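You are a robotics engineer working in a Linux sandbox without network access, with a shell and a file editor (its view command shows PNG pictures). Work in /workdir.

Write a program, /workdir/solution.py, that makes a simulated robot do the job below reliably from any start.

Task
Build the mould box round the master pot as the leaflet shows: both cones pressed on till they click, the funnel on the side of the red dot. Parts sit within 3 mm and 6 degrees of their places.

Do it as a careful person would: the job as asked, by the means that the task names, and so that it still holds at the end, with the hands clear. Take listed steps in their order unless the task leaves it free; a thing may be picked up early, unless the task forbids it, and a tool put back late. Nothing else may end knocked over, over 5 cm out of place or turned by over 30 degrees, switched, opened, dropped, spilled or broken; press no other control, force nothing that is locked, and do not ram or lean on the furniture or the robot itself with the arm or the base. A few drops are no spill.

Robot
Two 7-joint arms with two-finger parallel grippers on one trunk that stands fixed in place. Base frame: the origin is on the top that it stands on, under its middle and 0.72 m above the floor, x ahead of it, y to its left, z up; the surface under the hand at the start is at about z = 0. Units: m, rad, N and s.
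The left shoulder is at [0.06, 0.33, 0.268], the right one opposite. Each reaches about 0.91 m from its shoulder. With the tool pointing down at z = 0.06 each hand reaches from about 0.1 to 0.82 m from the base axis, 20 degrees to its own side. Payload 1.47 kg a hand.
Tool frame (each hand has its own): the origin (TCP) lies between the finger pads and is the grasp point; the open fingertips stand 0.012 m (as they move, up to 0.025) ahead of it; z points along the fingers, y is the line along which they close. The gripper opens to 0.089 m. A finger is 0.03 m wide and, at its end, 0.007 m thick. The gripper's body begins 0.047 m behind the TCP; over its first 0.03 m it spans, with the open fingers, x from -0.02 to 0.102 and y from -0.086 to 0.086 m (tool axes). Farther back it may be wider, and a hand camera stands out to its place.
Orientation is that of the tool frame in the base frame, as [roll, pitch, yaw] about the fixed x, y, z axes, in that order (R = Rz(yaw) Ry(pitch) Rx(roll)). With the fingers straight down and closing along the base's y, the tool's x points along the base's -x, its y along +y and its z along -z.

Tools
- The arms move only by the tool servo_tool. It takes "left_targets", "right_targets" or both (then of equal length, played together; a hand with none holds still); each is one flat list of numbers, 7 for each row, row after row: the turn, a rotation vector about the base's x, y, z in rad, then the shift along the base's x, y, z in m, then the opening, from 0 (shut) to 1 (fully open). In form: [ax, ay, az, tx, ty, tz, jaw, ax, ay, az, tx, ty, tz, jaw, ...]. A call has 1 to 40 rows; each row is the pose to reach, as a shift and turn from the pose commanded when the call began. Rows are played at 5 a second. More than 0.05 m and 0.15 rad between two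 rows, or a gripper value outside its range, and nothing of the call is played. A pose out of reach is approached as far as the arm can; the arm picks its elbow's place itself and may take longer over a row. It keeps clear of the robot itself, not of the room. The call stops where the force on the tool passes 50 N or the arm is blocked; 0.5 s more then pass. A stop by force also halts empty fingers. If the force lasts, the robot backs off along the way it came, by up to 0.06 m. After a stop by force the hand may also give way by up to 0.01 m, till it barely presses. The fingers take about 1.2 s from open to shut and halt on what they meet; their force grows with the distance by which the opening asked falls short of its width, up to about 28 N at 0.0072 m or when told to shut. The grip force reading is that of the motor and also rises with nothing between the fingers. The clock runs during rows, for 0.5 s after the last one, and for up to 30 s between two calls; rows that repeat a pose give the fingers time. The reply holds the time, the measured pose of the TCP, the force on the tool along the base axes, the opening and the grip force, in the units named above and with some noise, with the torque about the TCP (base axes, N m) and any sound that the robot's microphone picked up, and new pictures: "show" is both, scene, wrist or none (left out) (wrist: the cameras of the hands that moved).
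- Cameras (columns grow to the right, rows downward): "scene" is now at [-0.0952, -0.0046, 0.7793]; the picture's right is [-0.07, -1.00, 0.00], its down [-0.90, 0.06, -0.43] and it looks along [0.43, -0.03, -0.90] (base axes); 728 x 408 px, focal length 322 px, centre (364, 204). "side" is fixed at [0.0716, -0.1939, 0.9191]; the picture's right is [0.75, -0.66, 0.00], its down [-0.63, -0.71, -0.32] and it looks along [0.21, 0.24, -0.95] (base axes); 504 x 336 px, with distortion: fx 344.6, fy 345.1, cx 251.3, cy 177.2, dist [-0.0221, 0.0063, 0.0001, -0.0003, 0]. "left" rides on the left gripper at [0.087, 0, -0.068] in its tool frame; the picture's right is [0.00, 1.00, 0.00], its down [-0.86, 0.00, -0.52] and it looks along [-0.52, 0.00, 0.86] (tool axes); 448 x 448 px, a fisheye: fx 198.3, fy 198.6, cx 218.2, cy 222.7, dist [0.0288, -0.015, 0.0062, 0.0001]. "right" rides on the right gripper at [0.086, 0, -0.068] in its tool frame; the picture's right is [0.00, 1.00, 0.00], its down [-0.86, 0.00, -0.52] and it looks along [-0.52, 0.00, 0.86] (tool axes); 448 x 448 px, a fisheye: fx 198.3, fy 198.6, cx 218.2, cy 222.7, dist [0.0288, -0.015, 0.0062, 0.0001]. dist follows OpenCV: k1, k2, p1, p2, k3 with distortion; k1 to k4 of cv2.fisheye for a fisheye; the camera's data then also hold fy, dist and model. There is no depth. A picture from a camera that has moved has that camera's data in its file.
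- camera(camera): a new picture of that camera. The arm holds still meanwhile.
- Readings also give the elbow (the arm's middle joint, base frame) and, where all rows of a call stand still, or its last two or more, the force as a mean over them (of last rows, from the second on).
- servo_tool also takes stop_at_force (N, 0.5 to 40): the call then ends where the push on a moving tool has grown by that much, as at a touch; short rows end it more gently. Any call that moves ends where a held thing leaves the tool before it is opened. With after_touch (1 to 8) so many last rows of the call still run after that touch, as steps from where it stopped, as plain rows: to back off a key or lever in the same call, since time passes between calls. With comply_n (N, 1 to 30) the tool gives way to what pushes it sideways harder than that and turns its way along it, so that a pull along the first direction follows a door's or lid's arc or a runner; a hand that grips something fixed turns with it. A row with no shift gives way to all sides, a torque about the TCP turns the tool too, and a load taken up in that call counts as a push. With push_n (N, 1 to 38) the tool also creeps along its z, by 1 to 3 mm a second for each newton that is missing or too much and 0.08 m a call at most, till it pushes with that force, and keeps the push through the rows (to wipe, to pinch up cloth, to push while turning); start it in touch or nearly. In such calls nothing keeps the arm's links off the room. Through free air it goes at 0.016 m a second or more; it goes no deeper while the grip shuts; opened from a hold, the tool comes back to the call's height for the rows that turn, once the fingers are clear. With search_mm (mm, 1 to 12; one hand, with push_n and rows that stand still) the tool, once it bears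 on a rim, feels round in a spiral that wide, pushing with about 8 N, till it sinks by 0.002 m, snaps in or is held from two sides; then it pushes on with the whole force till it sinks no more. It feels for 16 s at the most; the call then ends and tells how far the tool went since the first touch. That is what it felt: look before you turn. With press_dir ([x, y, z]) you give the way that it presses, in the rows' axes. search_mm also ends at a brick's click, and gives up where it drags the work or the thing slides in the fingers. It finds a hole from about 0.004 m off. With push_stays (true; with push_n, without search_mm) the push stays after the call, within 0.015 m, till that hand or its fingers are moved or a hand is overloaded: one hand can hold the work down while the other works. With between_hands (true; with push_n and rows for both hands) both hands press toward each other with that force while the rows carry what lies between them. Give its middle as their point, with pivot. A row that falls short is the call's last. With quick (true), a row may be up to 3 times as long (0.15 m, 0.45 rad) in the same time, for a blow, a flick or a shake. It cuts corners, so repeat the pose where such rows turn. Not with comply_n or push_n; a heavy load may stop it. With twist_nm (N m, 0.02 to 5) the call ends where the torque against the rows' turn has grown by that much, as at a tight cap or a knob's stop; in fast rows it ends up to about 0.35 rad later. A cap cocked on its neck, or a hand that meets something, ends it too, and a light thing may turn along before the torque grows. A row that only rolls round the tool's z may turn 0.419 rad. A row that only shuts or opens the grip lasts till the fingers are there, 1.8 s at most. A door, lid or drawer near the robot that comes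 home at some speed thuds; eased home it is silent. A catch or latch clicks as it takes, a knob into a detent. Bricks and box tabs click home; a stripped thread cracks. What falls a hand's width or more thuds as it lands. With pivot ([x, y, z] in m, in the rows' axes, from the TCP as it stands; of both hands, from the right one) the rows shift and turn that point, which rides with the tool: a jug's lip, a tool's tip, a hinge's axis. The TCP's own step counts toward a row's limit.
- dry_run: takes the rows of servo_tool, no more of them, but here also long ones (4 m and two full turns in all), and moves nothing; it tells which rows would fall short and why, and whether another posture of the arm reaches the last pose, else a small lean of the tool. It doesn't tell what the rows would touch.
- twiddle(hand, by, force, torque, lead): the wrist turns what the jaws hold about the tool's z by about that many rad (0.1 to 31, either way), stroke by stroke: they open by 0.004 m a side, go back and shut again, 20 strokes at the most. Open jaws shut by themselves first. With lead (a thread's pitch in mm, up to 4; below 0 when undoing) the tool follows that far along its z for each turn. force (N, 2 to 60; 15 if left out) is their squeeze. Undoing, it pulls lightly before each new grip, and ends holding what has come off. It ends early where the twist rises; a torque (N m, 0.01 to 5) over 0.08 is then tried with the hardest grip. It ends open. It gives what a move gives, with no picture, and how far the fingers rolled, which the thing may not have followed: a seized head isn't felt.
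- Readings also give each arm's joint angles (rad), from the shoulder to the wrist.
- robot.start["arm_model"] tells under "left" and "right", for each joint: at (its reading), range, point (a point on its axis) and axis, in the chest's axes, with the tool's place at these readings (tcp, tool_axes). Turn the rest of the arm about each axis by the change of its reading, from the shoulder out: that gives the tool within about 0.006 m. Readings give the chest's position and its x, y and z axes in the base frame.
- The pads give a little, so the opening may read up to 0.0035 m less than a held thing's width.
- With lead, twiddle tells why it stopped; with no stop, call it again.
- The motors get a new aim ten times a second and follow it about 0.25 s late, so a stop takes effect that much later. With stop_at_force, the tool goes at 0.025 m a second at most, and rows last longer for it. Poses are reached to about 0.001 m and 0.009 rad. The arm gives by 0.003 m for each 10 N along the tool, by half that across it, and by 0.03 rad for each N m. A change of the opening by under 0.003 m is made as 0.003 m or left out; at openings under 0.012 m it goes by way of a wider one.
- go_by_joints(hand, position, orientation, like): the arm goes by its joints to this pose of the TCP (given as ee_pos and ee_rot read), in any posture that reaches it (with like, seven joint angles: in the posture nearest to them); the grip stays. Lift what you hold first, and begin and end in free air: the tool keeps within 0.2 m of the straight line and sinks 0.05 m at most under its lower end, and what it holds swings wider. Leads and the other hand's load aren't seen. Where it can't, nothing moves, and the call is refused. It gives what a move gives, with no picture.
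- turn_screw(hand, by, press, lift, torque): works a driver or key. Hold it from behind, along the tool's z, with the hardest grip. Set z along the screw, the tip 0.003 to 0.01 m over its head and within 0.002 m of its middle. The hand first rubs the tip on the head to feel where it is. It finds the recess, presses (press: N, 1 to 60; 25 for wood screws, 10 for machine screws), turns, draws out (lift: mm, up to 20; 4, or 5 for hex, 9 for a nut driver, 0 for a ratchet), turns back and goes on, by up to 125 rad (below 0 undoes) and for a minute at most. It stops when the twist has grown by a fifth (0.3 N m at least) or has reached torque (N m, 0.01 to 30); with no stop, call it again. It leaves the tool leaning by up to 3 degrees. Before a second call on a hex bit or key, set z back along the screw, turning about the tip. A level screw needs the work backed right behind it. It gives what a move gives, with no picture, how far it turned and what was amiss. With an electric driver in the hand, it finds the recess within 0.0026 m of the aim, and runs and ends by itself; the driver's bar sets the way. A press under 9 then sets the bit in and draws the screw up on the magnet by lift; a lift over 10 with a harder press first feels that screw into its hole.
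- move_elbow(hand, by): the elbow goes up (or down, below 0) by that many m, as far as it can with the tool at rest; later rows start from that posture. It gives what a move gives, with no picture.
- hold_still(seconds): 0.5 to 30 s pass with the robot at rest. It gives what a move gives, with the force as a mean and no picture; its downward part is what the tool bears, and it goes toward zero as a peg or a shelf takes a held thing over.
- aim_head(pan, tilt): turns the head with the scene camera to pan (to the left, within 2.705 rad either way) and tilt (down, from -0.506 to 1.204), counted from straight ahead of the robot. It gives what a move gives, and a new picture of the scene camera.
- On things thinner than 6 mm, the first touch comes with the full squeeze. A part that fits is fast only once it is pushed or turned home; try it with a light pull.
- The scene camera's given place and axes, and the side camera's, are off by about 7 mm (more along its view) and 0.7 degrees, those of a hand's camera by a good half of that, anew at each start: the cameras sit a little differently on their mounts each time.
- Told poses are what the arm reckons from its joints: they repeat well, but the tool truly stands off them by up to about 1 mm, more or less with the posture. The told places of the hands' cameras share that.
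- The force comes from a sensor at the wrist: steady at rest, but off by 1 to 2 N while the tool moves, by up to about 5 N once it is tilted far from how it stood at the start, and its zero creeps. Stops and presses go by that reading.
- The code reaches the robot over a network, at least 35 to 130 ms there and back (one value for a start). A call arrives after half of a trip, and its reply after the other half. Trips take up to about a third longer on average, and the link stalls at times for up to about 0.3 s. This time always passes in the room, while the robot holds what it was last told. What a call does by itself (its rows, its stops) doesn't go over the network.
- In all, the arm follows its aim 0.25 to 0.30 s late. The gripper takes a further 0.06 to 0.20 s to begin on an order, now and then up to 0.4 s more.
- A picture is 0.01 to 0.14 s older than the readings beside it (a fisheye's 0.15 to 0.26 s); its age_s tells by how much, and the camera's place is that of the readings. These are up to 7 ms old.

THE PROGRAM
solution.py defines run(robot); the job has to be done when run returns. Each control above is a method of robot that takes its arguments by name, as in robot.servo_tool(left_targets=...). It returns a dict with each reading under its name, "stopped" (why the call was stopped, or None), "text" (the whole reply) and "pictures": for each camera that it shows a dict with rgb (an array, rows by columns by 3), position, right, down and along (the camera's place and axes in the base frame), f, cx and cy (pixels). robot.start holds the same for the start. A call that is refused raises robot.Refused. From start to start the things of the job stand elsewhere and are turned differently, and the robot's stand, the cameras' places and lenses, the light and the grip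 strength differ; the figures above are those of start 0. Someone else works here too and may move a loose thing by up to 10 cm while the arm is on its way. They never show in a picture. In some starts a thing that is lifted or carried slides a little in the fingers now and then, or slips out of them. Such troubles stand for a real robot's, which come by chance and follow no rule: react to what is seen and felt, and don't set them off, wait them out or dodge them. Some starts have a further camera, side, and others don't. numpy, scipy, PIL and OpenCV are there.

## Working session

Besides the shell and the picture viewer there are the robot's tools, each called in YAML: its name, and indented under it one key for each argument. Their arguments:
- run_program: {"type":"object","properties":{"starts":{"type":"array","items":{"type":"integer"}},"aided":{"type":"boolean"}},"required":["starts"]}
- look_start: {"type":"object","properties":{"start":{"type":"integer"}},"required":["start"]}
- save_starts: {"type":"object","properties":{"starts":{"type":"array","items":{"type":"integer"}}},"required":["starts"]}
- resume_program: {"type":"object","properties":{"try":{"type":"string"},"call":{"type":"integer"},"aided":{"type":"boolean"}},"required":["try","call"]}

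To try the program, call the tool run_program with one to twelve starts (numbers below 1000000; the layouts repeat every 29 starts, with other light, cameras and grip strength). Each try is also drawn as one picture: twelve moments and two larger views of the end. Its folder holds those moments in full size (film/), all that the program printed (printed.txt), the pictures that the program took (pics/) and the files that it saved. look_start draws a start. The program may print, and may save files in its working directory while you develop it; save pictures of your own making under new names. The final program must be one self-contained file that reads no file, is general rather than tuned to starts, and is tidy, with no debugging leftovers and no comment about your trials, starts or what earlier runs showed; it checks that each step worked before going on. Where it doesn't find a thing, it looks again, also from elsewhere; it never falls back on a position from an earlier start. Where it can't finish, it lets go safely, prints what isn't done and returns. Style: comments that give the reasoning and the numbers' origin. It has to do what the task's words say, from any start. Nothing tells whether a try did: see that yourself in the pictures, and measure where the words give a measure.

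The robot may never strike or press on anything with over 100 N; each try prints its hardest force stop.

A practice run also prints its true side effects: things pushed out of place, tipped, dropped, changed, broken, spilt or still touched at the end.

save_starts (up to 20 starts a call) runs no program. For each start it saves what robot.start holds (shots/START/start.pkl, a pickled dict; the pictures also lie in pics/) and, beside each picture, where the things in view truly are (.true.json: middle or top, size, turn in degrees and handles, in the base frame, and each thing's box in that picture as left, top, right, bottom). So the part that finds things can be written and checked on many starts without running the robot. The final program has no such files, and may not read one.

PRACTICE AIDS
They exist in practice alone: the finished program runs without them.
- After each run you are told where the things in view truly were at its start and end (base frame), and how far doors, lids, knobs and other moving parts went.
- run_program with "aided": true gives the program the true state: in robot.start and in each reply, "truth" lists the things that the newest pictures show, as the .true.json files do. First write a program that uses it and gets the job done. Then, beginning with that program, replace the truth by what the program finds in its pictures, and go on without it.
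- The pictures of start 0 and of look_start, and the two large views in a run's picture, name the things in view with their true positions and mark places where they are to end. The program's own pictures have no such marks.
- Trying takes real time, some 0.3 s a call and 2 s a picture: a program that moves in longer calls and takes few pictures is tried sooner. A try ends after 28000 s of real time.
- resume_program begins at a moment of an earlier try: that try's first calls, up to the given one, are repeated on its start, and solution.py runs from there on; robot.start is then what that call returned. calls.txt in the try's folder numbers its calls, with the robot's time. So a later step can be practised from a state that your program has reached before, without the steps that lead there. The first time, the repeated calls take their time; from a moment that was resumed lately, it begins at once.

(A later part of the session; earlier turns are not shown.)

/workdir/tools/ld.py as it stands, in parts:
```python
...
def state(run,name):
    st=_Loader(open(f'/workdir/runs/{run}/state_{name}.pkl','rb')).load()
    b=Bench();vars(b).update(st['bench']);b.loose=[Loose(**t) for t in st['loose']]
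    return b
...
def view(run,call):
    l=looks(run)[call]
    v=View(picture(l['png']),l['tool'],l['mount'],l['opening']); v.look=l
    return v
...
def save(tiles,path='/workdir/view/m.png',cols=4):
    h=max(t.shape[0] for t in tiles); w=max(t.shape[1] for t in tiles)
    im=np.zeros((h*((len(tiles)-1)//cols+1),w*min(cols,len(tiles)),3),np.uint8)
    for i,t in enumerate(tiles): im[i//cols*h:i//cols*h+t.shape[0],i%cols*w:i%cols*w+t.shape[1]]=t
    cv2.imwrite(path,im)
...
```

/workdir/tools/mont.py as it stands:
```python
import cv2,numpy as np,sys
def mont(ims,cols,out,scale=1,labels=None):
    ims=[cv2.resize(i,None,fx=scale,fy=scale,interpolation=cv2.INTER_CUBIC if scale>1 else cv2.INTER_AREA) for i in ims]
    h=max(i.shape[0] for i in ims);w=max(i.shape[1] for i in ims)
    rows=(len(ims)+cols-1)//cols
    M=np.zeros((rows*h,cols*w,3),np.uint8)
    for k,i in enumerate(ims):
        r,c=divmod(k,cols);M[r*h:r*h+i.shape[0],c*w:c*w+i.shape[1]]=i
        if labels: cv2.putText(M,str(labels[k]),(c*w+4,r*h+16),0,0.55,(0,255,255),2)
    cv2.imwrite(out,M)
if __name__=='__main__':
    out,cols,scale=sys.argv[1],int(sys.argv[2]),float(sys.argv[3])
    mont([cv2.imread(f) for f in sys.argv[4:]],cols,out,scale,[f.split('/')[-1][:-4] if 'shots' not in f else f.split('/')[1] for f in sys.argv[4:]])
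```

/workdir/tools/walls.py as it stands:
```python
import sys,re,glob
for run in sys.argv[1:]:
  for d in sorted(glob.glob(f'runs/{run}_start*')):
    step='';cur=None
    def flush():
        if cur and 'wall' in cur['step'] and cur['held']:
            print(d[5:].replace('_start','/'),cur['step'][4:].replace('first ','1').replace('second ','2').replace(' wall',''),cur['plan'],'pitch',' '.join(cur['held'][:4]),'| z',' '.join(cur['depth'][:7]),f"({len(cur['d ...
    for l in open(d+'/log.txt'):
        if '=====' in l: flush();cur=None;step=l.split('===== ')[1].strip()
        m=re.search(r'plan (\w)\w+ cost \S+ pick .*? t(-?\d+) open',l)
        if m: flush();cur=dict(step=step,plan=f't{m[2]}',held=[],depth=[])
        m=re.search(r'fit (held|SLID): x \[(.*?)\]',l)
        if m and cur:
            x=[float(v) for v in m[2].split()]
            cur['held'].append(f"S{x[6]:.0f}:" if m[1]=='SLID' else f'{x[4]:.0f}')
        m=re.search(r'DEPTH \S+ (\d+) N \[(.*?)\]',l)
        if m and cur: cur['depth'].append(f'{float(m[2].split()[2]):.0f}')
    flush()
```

```bash
cd /workdir/runs/034_start60 && python3 ../../tools/mont.py ../../view/m.png 4 1 fit_0222_019_found.jpg fit_0234_020_held.jpg fit_0237_021_held.jpg fit_0245_022_held.jpg fit_0255_023_seated.jpg fit_0272_025_held.jpg fit_0275_026_held.jpg fit_0283_027_held.jpg; cd /workdir; python3 tools/walls.py 029 030 034 | grep long
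```

```text
029/11 1long t0 pitch -2 -3 | z 0 
029/11 2long t0 pitch -4 -7 | z 9 -0 
029/18 1long t20 pitch -28 S9: -52 | z -4 
029/18 2long t-30 pitch -20 -44 -76 11 | z 22 22 24 24 24 24 
029/18 2long t-0 pitch -2 -2 | z -5 
029/23 1long t20 pitch -57 -50 S5: 46 | z 10 6 5 5 -3 
029/23 2long t60 pitch -16 -11 | z 2 
029/25 1long t0 pitch -1 -5 | z 9 -0 
029/25 2long t-15 pitch 15 14 | z 0 
029/26 1long t-0 pitch 2 1 | z -0 
029/26 2long t-0 pitch 3 2 | z -1 
029/5 1long t0 pitch 2 1 | z 10 -0 
029/5 2long t0 pitch 2 1 | z -0 
030/65 1long t20 pitch S4: -6 -1 | z 6 -4 
030/65 2long t-30 pitch -3 -3 | z 1 
030/67 1long t-0 pitch 3 4 | z 10 0 
030/67 2long t-0 pitch 2 -0 | z 10 -1 
030/68 1long t20 pitch -51 -50 -43 -55 | z 14 6 14 13 7 6 8 (25)
030/68 1long t20 pitch -42 -42 -45 -44 | z 8 7 14 6 7 6 8 (25)
030/68 1long t20 pitch -22 -28 | z 2 
030/68 2long t-30 pitch -1 3 | z 11 1 
030/70 1long t-0 pitch S3: 4 5 | z 0 
030/70 2long t-0 pitch 7 5 | z 0 
030/71 1long t0 pitch -0 -0 | z 9 -1 
030/71 2long t0 pitch 5 -0 | z -1 
030/73 1long t20 pitch -42 -36 32 | z 9 8 10 1 
030/73 2long t-30 pitch -3 -5 | z 10 0 
030/74 1long t0 pitch 15 11 | z 1 
030/74 2long t0 pitch -24 -24 | z 0 
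030/82 1long t0 pitch 2 1 | z 10 -0 
030/82 2long t0 pitch -18 -18 | z 5 4 
034/58 1long t-0 pitch 0 -0 | z -1 
034/58 2long t-0 pitch -0 -0 | z -0 
034/59 1long t-0 pitch 1 1 | z 9 -0 
034/59 2long t-15 pitch -1 0 | z 12 1 
034/60 1long t-0 pitch 1 1 1 | z 9 9 11 -0 
034/60 2long t-0 pitch -0 -0 0 | z 9 5 6 3 
034/61 1long t0 pitch S22: -1 -1 | z -0 
034/61 2long t0 pitch 1 1 | z 10 0 
034/64 1long t0 pitch 1 0 | z -1 
034/64 2long t0 pitch S4: -0 0 | z 10 1 
034/66 1long t20 pitch 0 0 | z -0 
034/66 2long t-30 pitch 2 2 | z 9 0 
034/75 1long t0 pitch 2 1 | z 10 -0 
034/75 2long t-15 pitch -0 0 | z 10 0 
034/77 1long t20 pitch -0 -0 | z 0 
034/77 2long t-30 pitch S10: -0 -1 -2 | z 1 
034/78 1long t-15 pitch -0 -0 | z 4 
034/78 2long t-30 pitch -0 -0 | z -0 
034/80 1long t-0 pitch 1 1 | z -0 
034/80 2long t-0 pitch 1 1 | z 12 0 
034/85 1long t20 pitch 0 0 | z -0 
034/85 2long t20 pitch -0 -0 | z -0 
034/86 1long t-0 pitch 0 0 | z -0 
034/86 2long t-0 pitch 0 -0 | z -0 
```

View /workdir/view/m.png

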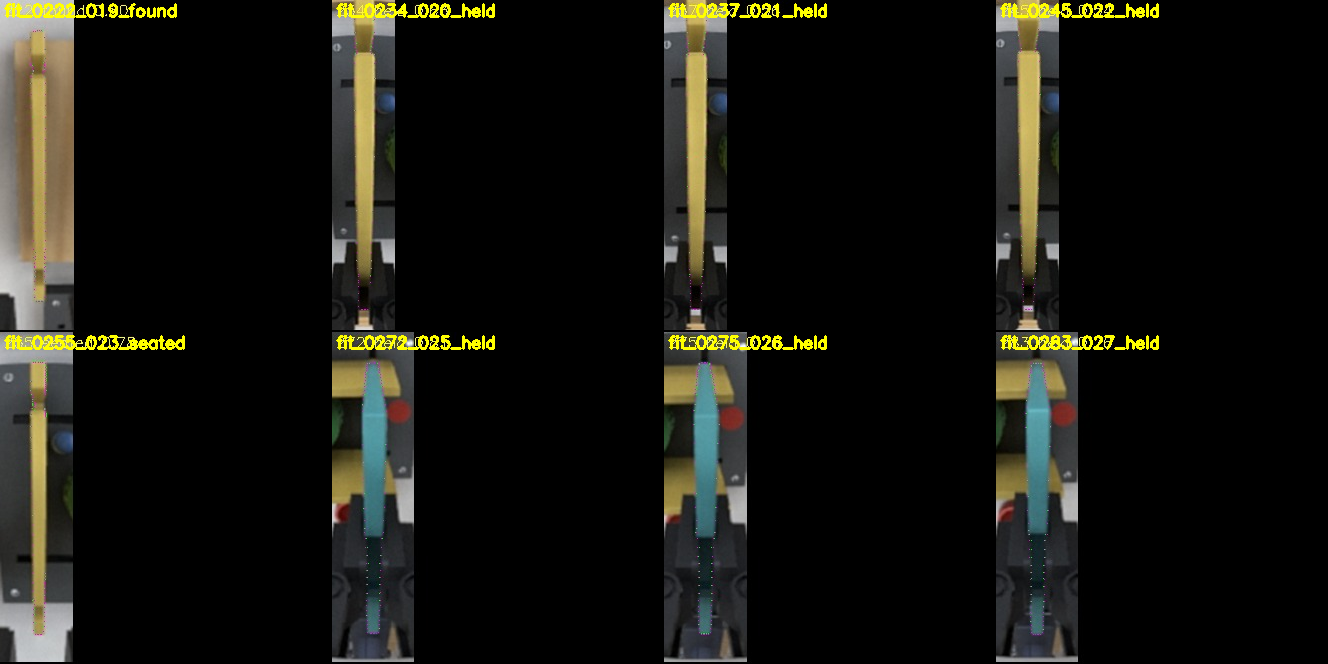

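```bash
cd /workdir && for d in runs/029_* runs/030_* runs/034_*; do awk -v d=${d#runs/} '/=====/{step=$0; sub(/.*===== the /,"",step)} /fit seated/{ if (step ~ /wall/) {s=$0; sub(/.*x \[/,"",s); gsub(/ +/," ",s); print d, step, s}}' $d/log.txt; done | sed 's/first /1/; s/second /2/; s/ wall//; s/_start/\//; s/swell.*merit//' | sort -k2,2 -s | cut -c1-70 | awk '{print}' | paste - - | column -t -s$'\t'
```

```text
bash: column: command not found
```

```bash
cd /workdir && cat src/b_vision.py
```

```text
# --------------------------------------------------------------------------- pictures

# Channels, as weights of red, green and blue; they are linear across a blurred edge.  Where
# the weights add up to zero they ignore grey things and shadows.  The pale bridge needs a
# share of brightness too, to stand out from the yellow walls, but none on its shaded faces.
CHANNELS = {"blue": (-0.5, -0.5, 1), "green": (-0.5, 1, -0.5), "red": (1, -0.5, -0.5),
            "yellow": (-0.5, 1, -0.5), "teal": (-1, 0.5, 0.5), "brass": (0.5, 0.5, -1),
            "sage": (-0.7, 1.7, -0.7), "olive": (0, 1.2, -1.2), "wood": (0.7, 0, -0.7),
            "dark": (-1 / 3,) * 3, "light": (1 / 3,) * 3}
IN_SHADE = {"sage": "olive"}
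# Colour classes after white balance: hue from, hue to (degrees), saturation from, to.
CLASSES = {"blue": (200, 240, 0.36, 1), "green": (100, 150, 0.33, 1), "red": (345, 372, 0.5, 1),
           "yellow": (39.5, 60, 0.46, 1), "teal": (143, 198, 0.2, 1), "brass": (36, 54, 0.42, 1),
           "sage": (58, 112, 0.045, 0.3), "wood": (22, 39, 0.24, 0.6)}


class View:
    """A picture and its camera.  A hand's camera is placed by its `mount` on the tool."""

    def __init__(self, picture, tool=None, mount=None, opening=None):
        axes = np.stack([picture[key] for key in ("right", "down", "along")], 1)
        told = frame(picture["position"], Rotation.from_matrix(axes).as_rotvec())
        self.pose = told if tool is None else tool @ mount
        self.tool, self.opening = tool, opening
        self.focal = np.array([picture["f"], picture.get("fy", picture["f"])])
        self.centre = np.array([picture["cx"], picture["cy"]])
        self.bend = picture["dist"] if picture.get("model") == "fisheye" else None
        rgb = picture["rgb"].astype(np.float32)
        self.size = np.array(rgb.shape[1::-1])
        self.rgb = rgb * (190 / self._white(rgb)).astype(np.float32)
        self._channels, self._hsv = {}, None

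    def _white(self, rgb):
        """The table is the brightest large surface, and grey: it gives the white balance."""
        pixels = rgb[:int(len(rgb) * 0.75):2, ::2].reshape(-1, 3)
        pixels = pixels[np.ptp(pixels, axis=1) < 0.3 * pixels.max(1)]
        bright = pixels.mean(1)
        return np.median(pixels[bright >= 0.65 * np.percentile(bright, 93)], axis=0)

    @property
    def eye(self):
        return self.pose[:3, 3]

    def _stretch(self, angle):
        return 1 + sum(k * angle ** (2 * i + 2) for i, k in enumerate(self.bend))

    def pixels(self, points, pose=None):
        pose = self.pose if pose is None else pose
        local = (points - pose[:3, 3]) @ pose[:3, :3]
        if self.bend is None:
            scale = 1 / np.maximum(local[..., 2], 1e-6)
        else:
            radius = norm(local[..., :2]) + 1e-12
            angle = np.arctan2(radius, local[..., 2])
            scale = angle * self._stretch(angle) / radius
        return self.centre + self.focal * local[..., :2] * scale[..., None]

    def rays(self, pixels):
        flat = (pixels - self.centre) / self.focal
        radius = norm(flat)[..., None] + 1e-12
        if self.bend is None:
            angle = np.arctan(radius)
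        else:
            angle = radius
            for _ in range(5):
                angle = radius / self._stretch(angle)
        return np.concatenate([flat / radius * np.sin(angle), np.cos(angle)], -1) @ self.pose[:3, :3].T

    def on_level(self, pixels, height):
        """Where the pixels' rays meet a level plane."""
        rays = self.rays(pixels)
        return self.eye + rays * ((height - self.eye[2]) / np.minimum(rays[..., 2:], -1e-3))

    def shows(self, points):
        """Which points lie in the picture, and not behind the camera's own gripper."""
        pixels = self.pixels(points)
        inside = ((pixels > 2) & (pixels < self.size - 3)).all(-1)
        if self.bend is not None:
            inside &= norm(pixels - self.size / 2) < self.size[0] / 2 - 7
        if self.tool is not None:
            back = inverse(self.tool)
            eye = carry(back, self.eye)
            # The soft pads stand about a millimetre farther out than the reading says.
            boxes, margin = gripper_boxes(self.opening + 2 * MM)[:9], np.array([0.7, 0, 0.7]) * MM
            enter, leave = box_span(eye, (carry(back, points) - eye)[..., None, :],
                                    boxes[:, 0] - margin, boxes[:, 1] + margin)
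            inside &= ~((enter < leave) & (enter < 1) & (leave > 0)).any(-1)
        return inside

    def channel(self, tint):
        if tint not in self._channels:
            self._channels[tint] = self.rgb @ np.float32(CHANNELS[tint])
        return self._channels[tint]

    def mask(self, tint):
        """The pixels of a colour class."""
        if self._hsv is None:
            smooth = cv2.GaussianBlur(self.rgb, (0, 0), 0.7 if self.bend is None else 1.0)
            self._hsv = cv2.cvtColor(smooth, cv2.COLOR_RGB2HSV).transpose(2, 0, 1)
        hue, saturation, value = self._hsv
        first, last, least, most = CLASSES[tint]
        darkest = 80 if tint == "sage" else 30      # below that, grain makes up colours
        return (((hue - first) % 360 <= last - first) & (saturation >= least)
                & (saturation <= most) & (value > darkest))

    def sample(self, image, points):
        """An image's values at a 2-D array of points in space."""
        return sample(image, self.pixels(points))

    def outlines(self, pixels, things):
        """Which pixels lie on the boxes of some things, widened by what their poses may be off."""
        rays, hit = self.rays(pixels), np.zeros(pixels.shape[:-1], bool)
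        for shape, pose in things:
            eye = carry(inverse(pose), self.eye)
            margin = MM + 0.01 * norm(eye)
            enter, leave = box_span(eye, rays @ pose[:3, :3], shape.low - margin, shape.high + margin)
            hit |= (enter < leave) & (leave > 0)
        return hit

    def blobs(self, tint, height, smallest, largest, known=()):
        """Patches of a colour, off the known things, with an area between two bounds (m^2).

        Each is returned as its pixels' points on the level of `height`.
        """
        mask = self.mask(tint).astype(np.uint8)
        mask[mask > 0] = ~self.outlines(np.argwhere(mask)[:, ::-1], known)
        mask = cv2.morphologyEx(mask, cv2.MORPH_CLOSE, np.ones((3, 3), np.uint8))
        count, labels, stats, centres = cv2.connectedComponentsWithStats(mask)
        found = []
        for label in range(1, count):
            centre = self.on_level(centres[label], height)
            pixel = norm(np.cross(*(self.rays(centres[label] + np.eye(2)) - self.rays(centres[label]))))
            area = stats[label, cv2.CC_STAT_AREA] * pixel * norm(centre - self.eye) ** 2
            if smallest < area < largest and stats[label, cv2.CC_STAT_AREA] > 5:
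                found.append(self.on_level(np.argwhere(labels == label)[:, ::-1], height))
        return found


def sample(image, pixels, smoothness=cv2.INTER_LINEAR):
    pixels = np.clip(pixels, -10, 2000).astype(np.float32)
    return cv2.remap(image.astype(np.float32, copy=False), pixels[..., 0], pixels[..., 1], smoothness,
                     borderMode=cv2.BORDER_REPLICATE)


# --------------------------------------------------------------------------- fitting outlines

# A right fit has a merit of 0.6 to 0.9, or from 0.4 on where the fingers hide much of a small
# part.  A fit to half of a part comes to about 0.4, one to something else to about 0.2.
POOR_FIT, FAIR_FIT, GOOD_FIT = 0.28, 0.42, 0.5


def find_edges(view, tint, points, tangents, outward, reach):
    """Seek each model edge up to `reach` pixels across itself.

    Returns the pixels found, the directions of search and which edges were found.
    """
    pixels = view.pixels(points)
    along = unit(view.pixels(points + 1e-4 * tangents) - pixels)
    across = along[:, ::-1] * [1, -1]
    across *= np.where(((view.pixels(points + 1e-4 * outward) - pixels) * across).sum(1) < 0, -1, 1)[:, None]
    steps = np.arange(-reach - 2, reach + 2.01, 0.5)
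    line = pixels[:, None] + steps[:, None] * across[:, None]
    profiles = [np.mean([sample(view.channel(name), line + k * along[:, None], cv2.INTER_CUBIC)
                         for k in (-1, 0, 1)], axis=0) for name in {tint, IN_SHADE.get(tint, tint)}]
    # The channel falls on leaving the shape; the steepest fall near the model's edge wins.
    fall = (-2 * gaussian_filter1d(profiles, 1.5, axis=2, order=1)).max(0)
    before, here, after = fall[:, 2:-4], fall[:, 3:-3], fall[:, 4:-2]
    merit = np.where((here >= before) & (here > after), here, 0) * np.exp(-0.7 * (steps[3:-3] / reach) ** 2)
    best = np.arange(len(points)), merit.argmax(1)
    before, here, after = before[best], here[best], after[best]
    offset = steps[3:-3][best[1]] + 0.25 * np.clip((before - after) / (before - 2 * here + after - 1e-9), -1, 1)
    return pixels + offset[:, None] * across, across, (merit[best] > 0) & (here > 1.8)


def coloured(shape, points):
    """Which of a shape's points have its colour: of the pin, only the head."""
    return points[:, 2] > (39 * MM if shape is PIN else -np.inf)


def seen_edges(view, shape, pose, others, reach):
    """Match a shape's unhidden edges: (model points, pixels, directions, found, on the silhouette)."""
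    eye = carry(inverse(pose), view.eye)
    matches = []
    for kind, (tint, points, tangents, outward) in enumerate(shape.edges(eye)):
        # Test a point just off the edge: it must be in sight, and for a silhouette
        # nothing of the same colour may lie behind it.
        aside = unit(np.cross(tangents, eye - points))
        aside *= np.sign((aside * outward).sum(1))[:, None]
        probe = points + (aside * norm(points - eye)[:, None] / 200 if kind == 0 else unit(eye - points) * MM)
        probe = carry(pose, probe)
        keep = view.shows(probe) & coloured(shape, points)
        for other, place in [(shape, pose), *others]:
            if not keep.any():
                break
            back = inverse(place)
            origin, points_there = carry(back, view.eye), carry(back, probe[keep])
            slack = 0 if place is pose else 3 * MM      # what the shape stands on does not hide it
            hidden = other.blocks(origin, points_there + unit(origin - points_there) * slack)
            if kind == 0 and other.tint == tint:
                hidden |= other.blocks(origin, points_there, beyond=True)
            keep[keep] = ~hidden
        if keep.any():
            directions = np.array([tangents[keep], outward[keep]]) @ pose[:3, :3].T
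            found = find_edges(view, tint, carry(pose, points[keep]), *directions, reach)
            matches.append((points[keep], *found, np.full(keep.sum(), kind == 0)))
    return [np.concatenate(column) for column in zip(*matches)] if matches else None


class Fit:
    """Fit parameters so that shapes' edges lie on the pictures' edges.

    layout(x) lists (shape, pose) and lens(x), if given, is the camera's mount.
    `doubt` holds the parameters' standard deviations about zero, their prior value.
    Shading makes a silhouette look up to a pixel larger or smaller all round; this `swell`
    is fitted too, lest it be taken for distance.  The result has x, the first shape's
    pose, the `count` of edge points, and their `merit`, from 0 to 1 for a perfect match.
    """

    def __init__(self, views, layout, doubt, reaches, others=(), lens=None):
        self.layout, self.lens, self.doubt = layout, lens, np.array(doubt, float)
        self.x, self.swell = np.zeros(len(doubt)), 0.0
        for reach in reaches:
            self.matches = self._match(views, others, reach)
            if not self.matches:
                break
            self.found, self.outer = (np.concatenate([match[k] for match in self.matches]) for k in (-2, -1))
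            for _ in range(3):
                self._improve(max(0.35, reach / 4))
        self.pose = layout(self.x)[0][1]
        self.count = self.merit = 0
        if self.matches:
            self.count, self.merit = len(self.found), np.mean(self.found / (1 + (self._misses(self.x) / 0.5) ** 2))

    def _match(self, views, others, reach):
        things, matches = self.layout(self.x), []
        for view in views:
            if self.lens:
                view.pose = view.tool @ self.lens(self.x)
            for i, thing in enumerate(things):
                match = seen_edges(view, *thing, [*others, *things[:i], *things[i + 1:]], reach)
                if match:
                    matches.append((view, i, *match))
        return matches

    def _misses(self, x):
        things = self.layout(x)
        lens = self.lens(x) if self.lens else None
        return self.swell * self.outer + np.concatenate([
            ((view.pixels(carry(things[i][1], points), view.tool @ lens if self.lens else None) - pixels)
             * across).sum(1) for view, i, points, pixels, across, *_ in self.matches])

    def _improve(self, scale):
        """One Gauss-Newton step with Cauchy weights; an edge counts as good to 0.5 pixels."""
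        miss, doubt = self._misses(self.x), np.append(self.doubt, 0.25)
        slopes = [(self._misses(self.x + step) - miss) * 1e3 for step in np.diag(self.doubt) * 1e-3]
        slopes, state = np.stack([*slopes, self.outer * doubt[-1]], 1), np.append(self.x, self.swell)
        weight = self.found / (1 + (miss / scale) ** 2) / 0.5 ** 2
        normal = slopes.T @ (slopes * weight[:, None]) + np.eye(len(state))
        state -= doubt * np.linalg.solve(normal, slopes.T @ (weight * miss) + state / doubt)
        self.x, self.swell = state[:-1], state[-1]


def fit_free(views, shape, guess, shift, turn, reaches, others=(), axes=np.eye(3)):
    """Fit one shape that may be off its guess by `shift` along and `turn` about three axes."""
    doubt = np.maximum([*np.broadcast_to(shift, 3), *np.broadcast_to(turn, 3)], 1e-6)

    def fit_from(start, reaches):
        middle = carry(start, shape.middle)
        return Fit(views, lambda x: [(shape, shifted(turned(start, axes @ x[3:], middle), axes @ x[:3]))],
                   doubt, reaches, others)

    fit = fit_from(guess, reaches)
    if shape is BRIDGE:
        # Its outline is the same end for end; only the 24 points round the funnel's hole tell.
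        # Each point that is seen counts for or against, so a hole out of sight does no harm.
        other = fit_from(fit.pose @ spot(yaw=np.pi), reaches[-1:])
        if other.count * (other.merit - FAIR_FIT) > fit.count * (fit.merit - FAIR_FIT) + 4:
            return other
    return fit


# --------------------------------------------------------------------------- the rough map

def grid_on(origin, first, second, spans, pitch):
    """Points on a plane: rows run along `second`, columns along `first`."""
    columns, rows = (np.arange(low, high, pitch) for low, high in spans)
    return np.asarray(origin) + columns[None, :, None] * first + rows[:, None, None] * second


def best_match(image, template):
    _, score, _, corner = cv2.minMaxLoc(cv2.matchTemplate(image, template, cv2.TM_CCOEFF_NORMED))
    return score, corner[::-1]


def find_plate(view):
    """The plate's pose from its pattern on the table: dark, with a light boss and a red dot."""
    pitch = 4 * MM
    table = grid_on(UP * PLATE_TOP, level(0), level(np.pi / 2), ((-0.05, 0.8), (-0.7, 0.7)), pitch)
    image = np.dstack([np.minimum(-view.sample(view.channel("dark"), table), 170),
                       view.sample(view.channel("red"), table)])
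    best = 0.55, None
    for yaw in np.arange(0, 360, 5) * DEG:
        x, y, _ = grid_on((0, 0, 0), level(-yaw), level(np.pi / 2 - yaw), ((-0.104, 0.105),) * 2, pitch).T
        dark = (np.abs(x) < PLATE.high[0]) & (np.abs(y) < PLATE.high[1]) & (np.hypot(x, y) > BOSS.depth)
        template = np.dstack([170 - 110 * dark.T, 150 * (np.hypot(x - 77.5 * MM, y) < 11 * MM).T])
        score, (row, column) = best_match(image, template.astype(np.float32))
        if score > best[0]:
            best = score, spot(*table[row, column, :2] + 0.104, 0, yaw)
    return best[1]


def find_rack(view, plate):
    """The rack's pose: where its walls cover the yellow and the teal best."""
    masks = {shape: cv2.GaussianBlur(view.mask(shape.tint).astype(np.float32), (0, 0), 1.5)
             for shape in (LONG_WALL, SHORT_WALL)}
    face = grid_on((0, 0, 0), level(0), UP, ((-0.058, 0.06), (0.045, 0.085)), 0.0128).reshape(-1, 3)

    def cover(pose):
        return np.mean([view.sample(masks[shape], carry(pose @ slot, face)[None]) for shape, slot in RACK_SLOTS])

    guesses = [spot(*points.mean(0)[:2], 0, yaw) @ spot(y=-0.055)
               for points in view.blobs("teal", 0.06, 8e-4, 300e-4)
               for yaw in np.arange(0, 360, 15) * DEG if norm(points.mean(0) - plate[:3, 3]) < 0.45]
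    if not guesses:
        return None
    best = max(guesses, key=cover)
    for step in np.repeat([0.02, 0.01, 0.005, 0.0025], 3):
        best = max((best @ spot(x * step, y * step, 0, yaw * step * 8)
                    for x, y, yaw in itertools.product((0, -1, 1), repeat=3)), key=cover)
    return best if cover(best) > 0.45 else None


# The leaflet (420 x 295 mm) leans back by 30 degrees.  Its frame lies in the middle of its
# lower edge, with x pointing behind it.  Its drawings: mm to the right, mm up the sheet,
# half width, half height, darkness.
LEAFLET_UP = np.array([0.5, 0.0, 0.866])
LEAFLET_DRAWINGS = [(-102, 50, 42, 32, 0.7), (100, 47, 46, 37, 0.75), (-152, 220, 38, 24, 0.75),
                    *((right, 220, 38, 24, 0.45) for right in (-51, 50, 151)),
                    *((right, 125, 30, 24, 0.35) for right in (-152, -51, 50, 151))]
LEAFLET = Shape([(210, 0), (210, 295)], None, 4)
LEAFLET_SHEET = frame(turn=(0, 30 * DEG, 0)) @ spot(yaw=np.pi / 2)


def find_leaflet(view, plate):
    """The leaflet's pose: where its sheet would have to stand to show its drawings so."""
    pitch = 7 * MM
    right, up, _ = grid_on((0, 0, 0), level(0), level(np.pi / 2), ((-210, 211), (0, 260)), pitch / MM).T
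    template = sum(dark * (np.hypot((right - x) / a, (up - y) / b) < 1) for x, y, a, b, dark in LEAFLET_DRAWINGS)
    template = cv2.GaussianBlur(template.T.astype(np.float32), (0, 0), 0.8)
    darkness = cv2.GaussianBlur(view.channel("dark"), (0, 0), 1.2)
    best = 0.45, None
    for ahead, yaw in itertools.product(np.arange(0.08, 0.36, 0.005), np.arange(-15, 16, 2.5) * DEG):
        pose = spot(plate[0, 3] + ahead, plate[1, 3], 0, yaw)
        sheet = carry(pose, grid_on((0, 0, 0), level(-np.pi / 2), LEAFLET_UP, ((-0.45, 0.45), (0, 0.26)), pitch))
        score, (_, column) = best_match(view.sample(darkness, sheet), template)
        if score > best[0]:
            best = score, spot(*sheet[0, column + template.shape[1] // 2], yaw)
    return best[1]


# --------------------------------------------------------------------------- loose parts

# The usual ways in which a part rests, as its lean (degrees), the most likely first, and the
# bounds of the area of its colour (cm^2).
RESTS = {CONE: [95, 0], POT: [0], PIN: [90], FUNNEL: [0, 65], BRIDGE: [0],
         LONG_WALL: [0], SHORT_WALL: [0], HOLDER: [0]}
AREAS = {CONE: (0.4, 8), POT: (6, 45), PIN: (0.5, 9), FUNNEL: (3.5, 25), BRIDGE: (8, 80),
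         LONG_WALL: (7, 250), SHORT_WALL: (7, 250), HOLDER: (10, 70)}


def colour_centre(shape):
    return UP * {PIN: 50 * MM, FUNNEL: 28 * MM}.get(shape, shape.middle[2])


def resting(shape, lean, yaw, floor=0.0):
    """The part at rest, with the centre of its colour above the origin."""
    pose = spot(yaw=yaw) @ frame(turn=(0, lean * DEG, 0)) @ frame(-colour_centre(shape))
    return raised(pose, floor - carry(pose, shape.ridges[:, 0])[:, 2].min())


def main_axis(blob):
    return azimuth(np.linalg.eigh(np.cov(blob[:, :2].T))[1][:, 1])


def covers(view, shape, pose, blob):
    """The share of a blob's pixels that the shape accounts for."""
    back = inverse(pose)
    points = view.on_level(view.pixels(blob[::len(blob) // 150 + 1]), -0.001)
    return shape.blocks(carry(back, view.eye), carry(back, points)).mean()


def pin_direction(view, head):
    """Which way a lying pin's head points.  The steel shaft is as grey as the table, so its
    edges are faint, but it shows as a streak that is lighter or darker than both its sides."""
    def streak(yaw):
        strip = grid_on(head, level(yaw + np.pi / 2), -level(yaw), ((-0.007, 0.007), (0.014, 0.046)), 0.7 * MM)
        strip = view.sample(view.channel("light"), strip)
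        sides = np.array([strip[:, 5:-5] - strip[:, :-10], strip[:, 5:-5] - strip[:, 10:]])
        return max(np.sqrt(np.maximum((sign * sides).min(0), 0)).mean(0).max() for sign in (1, -1))

    return max(np.arange(0, 360, 1.5) * DEG, key=streak)


def identify(view, shape, blob, floor, others):
    """Try each usual rest and each direction of a part on a blob; returns the best fit."""
    pixel = view.pixels(blob).mean(0)
    pixel_size = norm(blob.mean(0) - view.eye) / view.focal[0]
    reach = np.clip(0.3 * shape.radius / pixel_size, 3, 12)
    directions, doubt = np.arange(0, 360, 30) * DEG, 0.3
    if shape is PIN:
        directions, doubt = [pin_direction(view, view.on_level(pixel, floor + PIN.depth))], 0.01
    if not shape.spun:      # an oblong part lies along the blob's main axis
        directions = [main_axis(blob) + turn for turn in (0, 0.1, -0.1)]

    def fit(guess, reaches):
        found = fit_free([view], shape, guess, (0.01, 0.01, 0), (0, 0, doubt), reaches, others)
        found.merit *= covers(view, shape, found.pose, blob) * (found.count > 8)
        return found

    fits = []
    for lean in RESTS[shape]:
        for yaw in [0] if shape.spun and lean == 0 else directions:
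            pose = resting(shape, lean, yaw, floor)
            centre = carry(pose, colour_centre(shape))
            fits.append(fit(shifted(pose, view.on_level(pixel, centre[2]) - centre), [reach, 3]))
    fits.sort(key=lambda found: -found.merit)
    return max((fit(found.pose, [3, 2]) for found in fits[:4]), key=lambda found: found.merit)


def rough_poses(views, patches, shape, others):
    """Poses in which a part about fills a patch of pixels in each of several pictures.

    A random search: many guesses wander, in ever smaller steps, to where the part's points
    show its colour (or may be hidden) and the patches' sight lines meet the part's box.
    """
    chance = np.random.default_rng(0)
    points = shape.skin[coloured(shape, shape.skin)] - colour_centre(shape)
    low, high, points = points.min(0), points.max(0), chance.choice(points, 120)
    across = [np.eye(3) - np.outer(ray, ray) for ray in map(View.rays, views, [patch.mean(0) for patch in patches])]
    centre = np.linalg.solve(sum(across), sum(part @ view.eye for part, view in zip(across, views)))
    tall = [thing for thing in others if thing[0] not in (PLATE, RACK, BOSS, PEG)]
    evidence = []
    for view, patch in zip(views, patches):
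        grid = np.stack(np.meshgrid(*map(np.arange, view.size)), -1)
        distance = norm(centre - view.eye)
        hidden = view.outlines(grid, tall) | ~view.shows(view.eye + view.rays(grid) * distance)
        gaps = [cv2.distanceTransform(np.uint8(~mask), cv2.DIST_L2, 3) for mask in (view.mask(shape.tint), hidden)]
        evidence.append((view, np.minimum(gaps[0], gaps[1] + 1) * distance / view.focal[0],
                         view.rays(chance.choice(patch, 80))))

    def cost(turns, places):
        cloud = points @ turns.transpose(0, 2, 1) + places[:, None]
        total = np.maximum(-cloud[..., 2].min(1), 0)
        for view, gap, rays in evidence:
            enter, leave = box_span((view.eye - places)[:, None] @ turns, rays @ turns, low, high)
            total += sample(gap, view.pixels(cloud)).mean(1) + np.clip(enter - leave, 0, 0.4 * shape.radius).mean(1)
        return total

    turns, places = Rotation.random(500, random_state=0).as_matrix(), np.tile(centre, (500, 1))
    costs = cost(turns, places)
    for step in np.geomspace(0.3, 0.01, 90):
        new_turns = Rotation.from_rotvec(chance.normal(0, step, places.shape)).as_matrix() @ turns
        new_places = places + chance.normal(0, step * 0.5 * shape.radius, places.shape)
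        new_costs = cost(new_turns, new_places)
        better = new_costs < costs
        turns[better], places[better], costs[better] = new_turns[better], new_places[better], new_costs[better]
        kept = np.argsort(costs)[:max(40, int(len(costs) * 0.96))]
        turns, places, costs = turns[kept], places[kept], costs[kept]
    poses = []
    for turn, place in zip(turns, places):      # keep those that differ by more than half turns
        axes = [2] if shape.spun else [0, 1, 2]
        if all(np.abs((turn * pose[:3, :3]).sum(0))[axes].min() < 0.95 for pose in poses):
            poses.append(frame(place, Rotation.from_matrix(turn).as_rotvec()))
    return [pose @ frame(turn=(flip, 0, 0)) @ frame(-colour_centre(shape)) for pose in poses[:4] for flip in (0, np.pi)]


def identify_tumbled(views, blobs, shape, likely, others):
    """Find a part's pose, whatever it is, from a blob in each of several pictures; returns the fit.

    The `likely` poses, such as its seat, win unless another fits clearly better.
    """
    def fit(guess, shift, turn, reaches, bonus):
        found = fit_free(views, shape, guess, shift, turn, reaches, others)
        cover = np.mean([covers(view, shape, found.pose, blob) for view, blob in zip(views, blobs)])
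        sunk = carry(found.pose, shape.ridges[:, 0])[:, 2].min() < -5 * MM
        found.merit *= cover * bonus * (found.count > 20 and not sunk)
        return found

    patches = [view.pixels(blob) for view, blob in zip(views, blobs)]
    fits = [fit(pose, 0.005, 0.1, [8, 5, 3, 2], 1) for pose in rough_poses(views, patches, shape, others)]
    best = max(fits + [fit(pose, 0.001, 0.01, [4, 3, 2], 1.15) for pose in likely], key=lambda found: found.merit)
    trace("   tumbled:", np.round([found.merit for found in fits], 2), show(best.pose))  #DBG
    if shape.spun:      # give it the spin that `resting` would
        best.pose = spot(*best.pose[:3, 3], azimuth(best.pose[:3, 2])) @ frame(turn=(0, lean_of(best.pose), 0))
    return best
```

```bash
cd /workdir && cat > tools/seated.py <<'EOF'
import sys,re,glob
import numpy as np
rows={}
for run in sys.argv[1:]:
  for d in sorted(glob.glob(f'runs/{run}_start*')):
    step=''
    for l in open(d+'/log.txt'):
        if '=====' in l: step=l.split('===== the ')[1].strip()
        m=re.search(r'fit seated: x \[(.*?)\].*merit (\S+) n (\d+)',l)
        if m:
            key=step.replace('first ','').replace('second ','')
            rows.setdefault(key,[]).append((d[5:].replace('_start','/'),step[:1],np.array([float(v) for v in m[1].split()]+[float(m[2])])))
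for k,v in rows.items():
    X=np.array([r[2] for r in v]); print('##',k,len(v),'median',np.median(X,0).round(2),'mad',(1.48*np.median(abs(X-np.median(X,0)),0)).round(2))
    for n,s,x in v:
        if (abs(x[:3])>1.2).any() or (abs(x[3:6])>15).any() or x[6]<0.55: print('   ',n,s,x)
EOF
python3 tools/seated.py 029 030 034 | grep -v -E '^$' | cut -c1-150
```

```text
## cone 52 median [ 0.15 -0.1   0.3  -0.9   0.1   0.    0.92] mad [0.37 0.44 0.15 1.63 1.18 0.   0.02]
## pot 26 median [-0.15  0.15  0.2  -0.3  -0.9   0.    0.78] mad [0.59 0.52 0.3  6.29 5.03 0.   0.07]
    029/11 p [-1.5   0.5   0.6   0.4  -0.    0.    0.98]
    034/58 p [ 0.2  -0.2   0.2  17.6  -7.6  -0.    0.74]
## long wall 54 median [ 0.1   0.1  -0.2   0.8  -2.5  -1.7   0.77] mad [0.44 0.44 0.44 2.89 6.81 2.52 0.06]
    030/68 f [-1.3 -0.1 -0.2  3.2 -2.8 -2.   0.7]
    030/68 f [ -2.8    0.7   -0.4    0.8  -14.9   -8.5    0.33]
    034/58 s [ -2.9   -0.4   -0.     0.6  -46.    -2.5    0.77]
    034/59 f [ -2.3    1.     1.2    4.6  -34.5   -1.9    0.81]
    034/60 s [ 3.3   0.7   1.3   1.4  28.5   6.8   0.78]
    034/64 f [ -1.9    0.1    0.3    2.3  -49.2    0.9    0.87]
    034/66 f [ -4.     0.1   -0.5    2.2  -36.1   -1.8    0.86]
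    034/66 s [ 2.   -0.2  -0.5   1.4  40.2  -2.8   0.71]
    034/78 s [ -3.4   -0.2   -0.3    0.9  -43.2    3.4    0.73]
    034/85 f [ -2.6    0.3   -0.3    0.8  -39.    -2.     0.89]
    034/86 s [ 3.4   0.1  -0.   -0.5  37.2   3.1   0.81]
## short wall 61 median [-0.1   0.1  -0.5   0.4  -0.4   0.8   0.85] mad [0.44 0.44 0.59 3.55 5.33 3.4  0.03]
    029/5 s [-0.9  -0.1  -1.4   2.5   1.9   3.8   0.82]
    034/60 f [ 2.3  -0.9  -1.1  -8.3  63.9  11.2   0.73]
    034/60 f [ 2.3   2.2   1.4  -6.4  41.5  -3.6   0.87]
    034/66 f [ 0.7  -3.1   0.5  31.6   3.7   3.1   0.91]
## bridge 25 median [ 0.2   0.2   0.1   2.1   0.6  -0.6   0.82] mad [0.3  0.3  0.44 5.03 1.33 5.18 0.06]
    030/67 b [ 0.4   0.3   0.9  17.5   4.3  -8.7   0.73]
    034/64 b [ 0.6   1.6   1.5   2.1   0.5  -2.3   0.82]
    034/80 b [ 1.4   0.    0.    4.6  -5.5  -7.6   0.79]
    034/85 b [ 0.3  -0.3  -1.4  -1.6   0.6  -0.6   0.65]
## weight pin 26 median [ 0.7   0.2  -0.9  -0.85 -0.65  0.    0.77] mad [0.81 0.59 0.37 3.92 2.   0.   0.06]
    029/18 w [-1.    0.1  -1.3   6.2  -5.5   0.    0.82]
    029/25 w [ 1.5   0.2  -1.   -2.3   3.3   0.    0.84]
    030/65 w [ 1.3   0.1  -0.9  -3.6   1.2   0.    0.87]
    030/68 w [ 1.4  -0.1  -1.2  -0.9   2.2   0.    0.77]
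    034/59 w [-0.1   1.2  -1.4  -7.   -2.   -0.    0.75]
    034/77 w [ 1.5  -0.3  -1.   -2.8  -3.1   0.    0.77]
    034/78 w [ 0.8   1.1  -1.3  -4.9  -0.4   0.    0.81]
    034/80 w [ 3.6 -1.  -0.5  1.7  7.4 -0.   0.2]
    034/80 w [-2.7   0.3   0.4  -0.8  -7.5  -0.    0.06]
    034/85 w [-0.7  -1.4  -1.2   8.3  -1.    0.    0.71]
## funnel 24 median [ 0.6   0.05 -0.4   0.4  -0.4   0.    0.83] mad [0.74 0.67 0.44 2.37 1.7  0.   0.05]
    029/11 f [ 1.3   0.7  -0.8   3.3  -1.2  -0.    0.83]
    029/5 f [ 1.8   1.1  -0.1  -1.2   3.1   0.    0.92]
    030/67 f [ 1.3   0.5  -0.7   2.8  -0.4   0.    0.77]
```

```bash
cd /workdir && cat src/z_debug.py && cat > /tmp/a.py <<'EOF'
from tools.ld import *
run='034_start60'
b=state(run,'built5')
T=[]
for c in (245,255,272,275,283,291):
    v=view(run,c)
    im=bgr(v)
    T.append(cv2.resize(im[0:330,60:390],None,fx=1.5,fy=1.5,interpolation=cv2.INTER_CUBIC))
save(T,cols=3)
EOF
python3 /tmp/a.py 2>&1 | tail -5; PYTHONPATH=/workdir python3 /tmp/a.py
```

```text
# =========================================================================== development only
import os, pickle, time
NAMES = {v: k for k, v in list(globals().items()) if isinstance(v, Shape)}
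DEV = dict(calls=0, truth={}, tiles=[], t0=time.time(), link=None, sheet=0)
TRUE_NAMES = {"register cone": CONE, "master pot": POT, "weight pin": PIN, "small funnel": FUNNEL,
              "pouring bridge": BRIDGE, "long wall": LONG_WALL, "short wall": SHORT_WALL}
np.set_printoptions(suppress=True, linewidth=200)


def trace(*words):
    link = DEV["link"]
    with open("log.txt", "a") as file:
        print(f"[{DEV['calls']} {link.readings['time_s'] if link else 0:.0f}s]", *words, file=file)


def show(pose):
    if pose is None:
        return "None"
    if pose[2, 2] < 0.3 and abs(pose[2, 1]) < 0.3:
        return f"{np.round(pose[:3, 3] * 1000).astype(int)} h{wrap(azimuth(pose[:3, 1]) + np.pi / 2) / DEG:.0f} t{np.arctan2(pose[2, 0], -pose[2, 2]) / DEG:.0f}"
    if abs(pose[2, 1]) >= 0.3:
        return f"{np.round(pose[:3, 3] * 1000).astype(int)} x{np.round(pose[:3, 0], 2)} z{np.round(pose[:3, 2], 2)}"
    return f"{np.round(pose[:3, 3] * 1000, 1)} yaw{azimuth(pose[:3, 0]) / DEG:.1f} lean{lean_of(pose) / DEG:.1f}"


def trace_call(link, control, arguments, reply):
    DEV["link"] = link
    DEV["calls"] += 1
    if control == "dry_run" and "every row" not in reply["text"]:
        trace("   dry:", reply["text"][:150])
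    if "truth" in reply and reply.get("pictures"):
        DEV["truth"] = reply["truth"]
    extra = {k: v for k, v in reply.items() if not k.startswith(("left_", "right_")) and k not in
             ("stopped", "text", "time_s", "pictures", "chest position", "chest axes", "head pan, tilt", "truth", "taken")}
    extra = {k: v for k, v in extra.items() if "allow a turn" not in k and "stopped in row" not in k and "stops so far" not in k}
    if control == "servo_tool" and (extra or (reply["stopped"] and "as much as was asked" not in reply["stopped"])):
        trace("   reply:", reply["stopped"], extra)


def true_of(shape, point):
    truth = DEV["truth"]
    things = truth.get("things", []) if isinstance(truth, dict) else truth
    things = [t for t in things if TRUE_NAMES.get(t["name"]) is shape]
    return min(things, key=lambda t: norm(t["centre"] - point), default=None)


def trace_view(hands, view):
    words = []
    for thing in hands.bench.loose:
        if thing.shape in WALLS and thing.grade == SURE and lean_of(thing.pose) < 0.05:
            continue
        middle = carry(thing.pose, thing.shape.middle)
        true = true_of(thing.shape, middle)
        error = f" e{np.round((middle - true['centre']) * 1000).astype(int)}" if true and thing.grade else ""
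        yaw = azimuth(thing.pose[:3, 2 if lies(thing.pose) else 0]) / DEG
        words.append(f"{NAMES[thing.shape]}{np.round(middle[:2] * 1000).astype(int)} l{lean_of(thing.pose) / DEG:.0f} y{yaw:.0f} g{thing.grade}{error}")
    trace("map", " | ".join(w for w in words if w not in DEV.get("words", ())), "; all:", "".join(sorted(w[0] for w in words)))
    DEV["words"] = words


def trace_fit(name, fit):
    trace(f"   fit {name}: x {np.round(fit.x * 1000, 1)} swell {fit.swell:.1f} merit {fit.merit:.2f} n {fit.count}")
    things = fit.layout(fit.x)
    if name in ("sure", "plate"):
        return
    for view in {id(m[0]): m[0] for m in fit.matches}.values():
        image = np.clip(view.rgb, 0, 255).astype(np.uint8)[..., ::-1]
        matches = [m for m in fit.matches if m[0] is view]
        model = np.vstack([view.pixels(carry(things[m[1]][1], m[2])) for m in matches])
        low = np.maximum(model.min(0) - 22, 0).astype(int)
        high = np.minimum(model.max(0) + 22, view.size).astype(int)
        if (high <= low).any():
            continue
        scale = 330 / max(high - low)
        image = cv2.resize(image[low[1]:high[1], low[0]:high[0]], None, fx=scale, fy=scale, interpolation=cv2.INTER_CUBIC)
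        found = np.vstack([m[3][m[5]] for m in matches])
        for points, colour in ((found, (0, 255, 0)), (model, (255, 0, 255))):
            for point in np.round((points - low + 0.5) * scale - 0.5).astype(int):
                cv2.circle(image, tuple(int(v) for v in point), 1 if scale > 3 else 0, colour, -1)
        tile = np.zeros((332, 332, 3), np.uint8)
        tile[:image.shape[0], :image.shape[1]] = image
        cv2.putText(tile, f"{DEV['calls']} {name} {fit.merit:.2f}", (3, 15), 0, 0.5, (0, 255, 255), 1)
        cv2.imwrite(f"fit_{DEV['calls']:04d}_{len(DEV['tiles']):03d}_{name}.jpg", tile, [1, 92])
        DEV["tiles"].append(name)


class _Saver(pickle.Pickler):
    def persistent_id(self, thing):
        return NAMES[thing] if isinstance(thing, Shape) else None


class _Loader(pickle.Unpickler):
    def persistent_load(self, name):
        return globals()[name]


def checkpoint(builder, name):
    bench = builder.bench
    state = dict(bench={k: v for k, v in vars(bench).items() if k != "loose"}, loose=[vars(t) for t in bench.loose],
                 arms=[{k: v for k, v in vars(arm).items() if k not in ("link", "load")} for arm in builder.arms], calls=DEV["calls"])
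    with open(f"state_{name}.pkl", "wb") as file:
        _Saver(file).dump(state)
    trace(f"CHECKPOINT {name} real {time.time() - DEV['t0']:.0f}s")


def restore(builder, path):
    state = _Loader(open(path, "rb")).load()
    vars(builder.bench).update(state["bench"])
    builder.bench.loose = [Loose(**t) for t in state["loose"]]
    for arm, values in zip(builder.arms, state["arms"]):
        vars(arm).update(values)
    DEV["calls"], DEV["link"] = state["calls"], builder.link


def guarded(function):
    import traceback, collections
    spent = collections.Counter()

    class Timed:
        def __init__(self, robot):
            self.robot = robot

        def __getattr__(self, name):
            thing = getattr(self.robot, name)
            if name in ("start", "Refused"):
                return thing

            def call(**arguments):
                t = time.time()
                try:
                    return thing(**arguments)
                finally:
                    spent[name] += time.time() - t
                    spent["n_" + name] += 1
            return call

    def run(robot):
        try:
            function(Timed(robot))
            print(f"finished, real {time.time() - DEV['t0']:.0f}s")
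        except Exception:
            trace("CRASH", traceback.format_exc())
            print(''.join(traceback.format_exc().splitlines(True)[-4:]))
        trace("SPENT", {k: round(v) for k, v in spent.items()}, f"cpu {time.process_time():.0f} real {time.time() - DEV['t0']:.0f}")
    return run


def trace_look(arm):
    with open("looks.pkl", "ab") as file:
        _Saver(file).dump(dict(calls=DEV["calls"] + 1, name=arm.name, tool=arm.pose, mount=arm.mount, opening=arm.opening, load=arm.load and tuple(arm.load)))Traceback (most recent call last):
  File "/tmp/a.py", line 1, in <module>
    from tools.ld import *
  File "/workdir/tools/ld.py", line 3, in <module>
    import solution as S
  File "/workdir/solution.py", line 17, in <module>
    import cv2
ModuleNotFoundError: No module named 'cv2'
```

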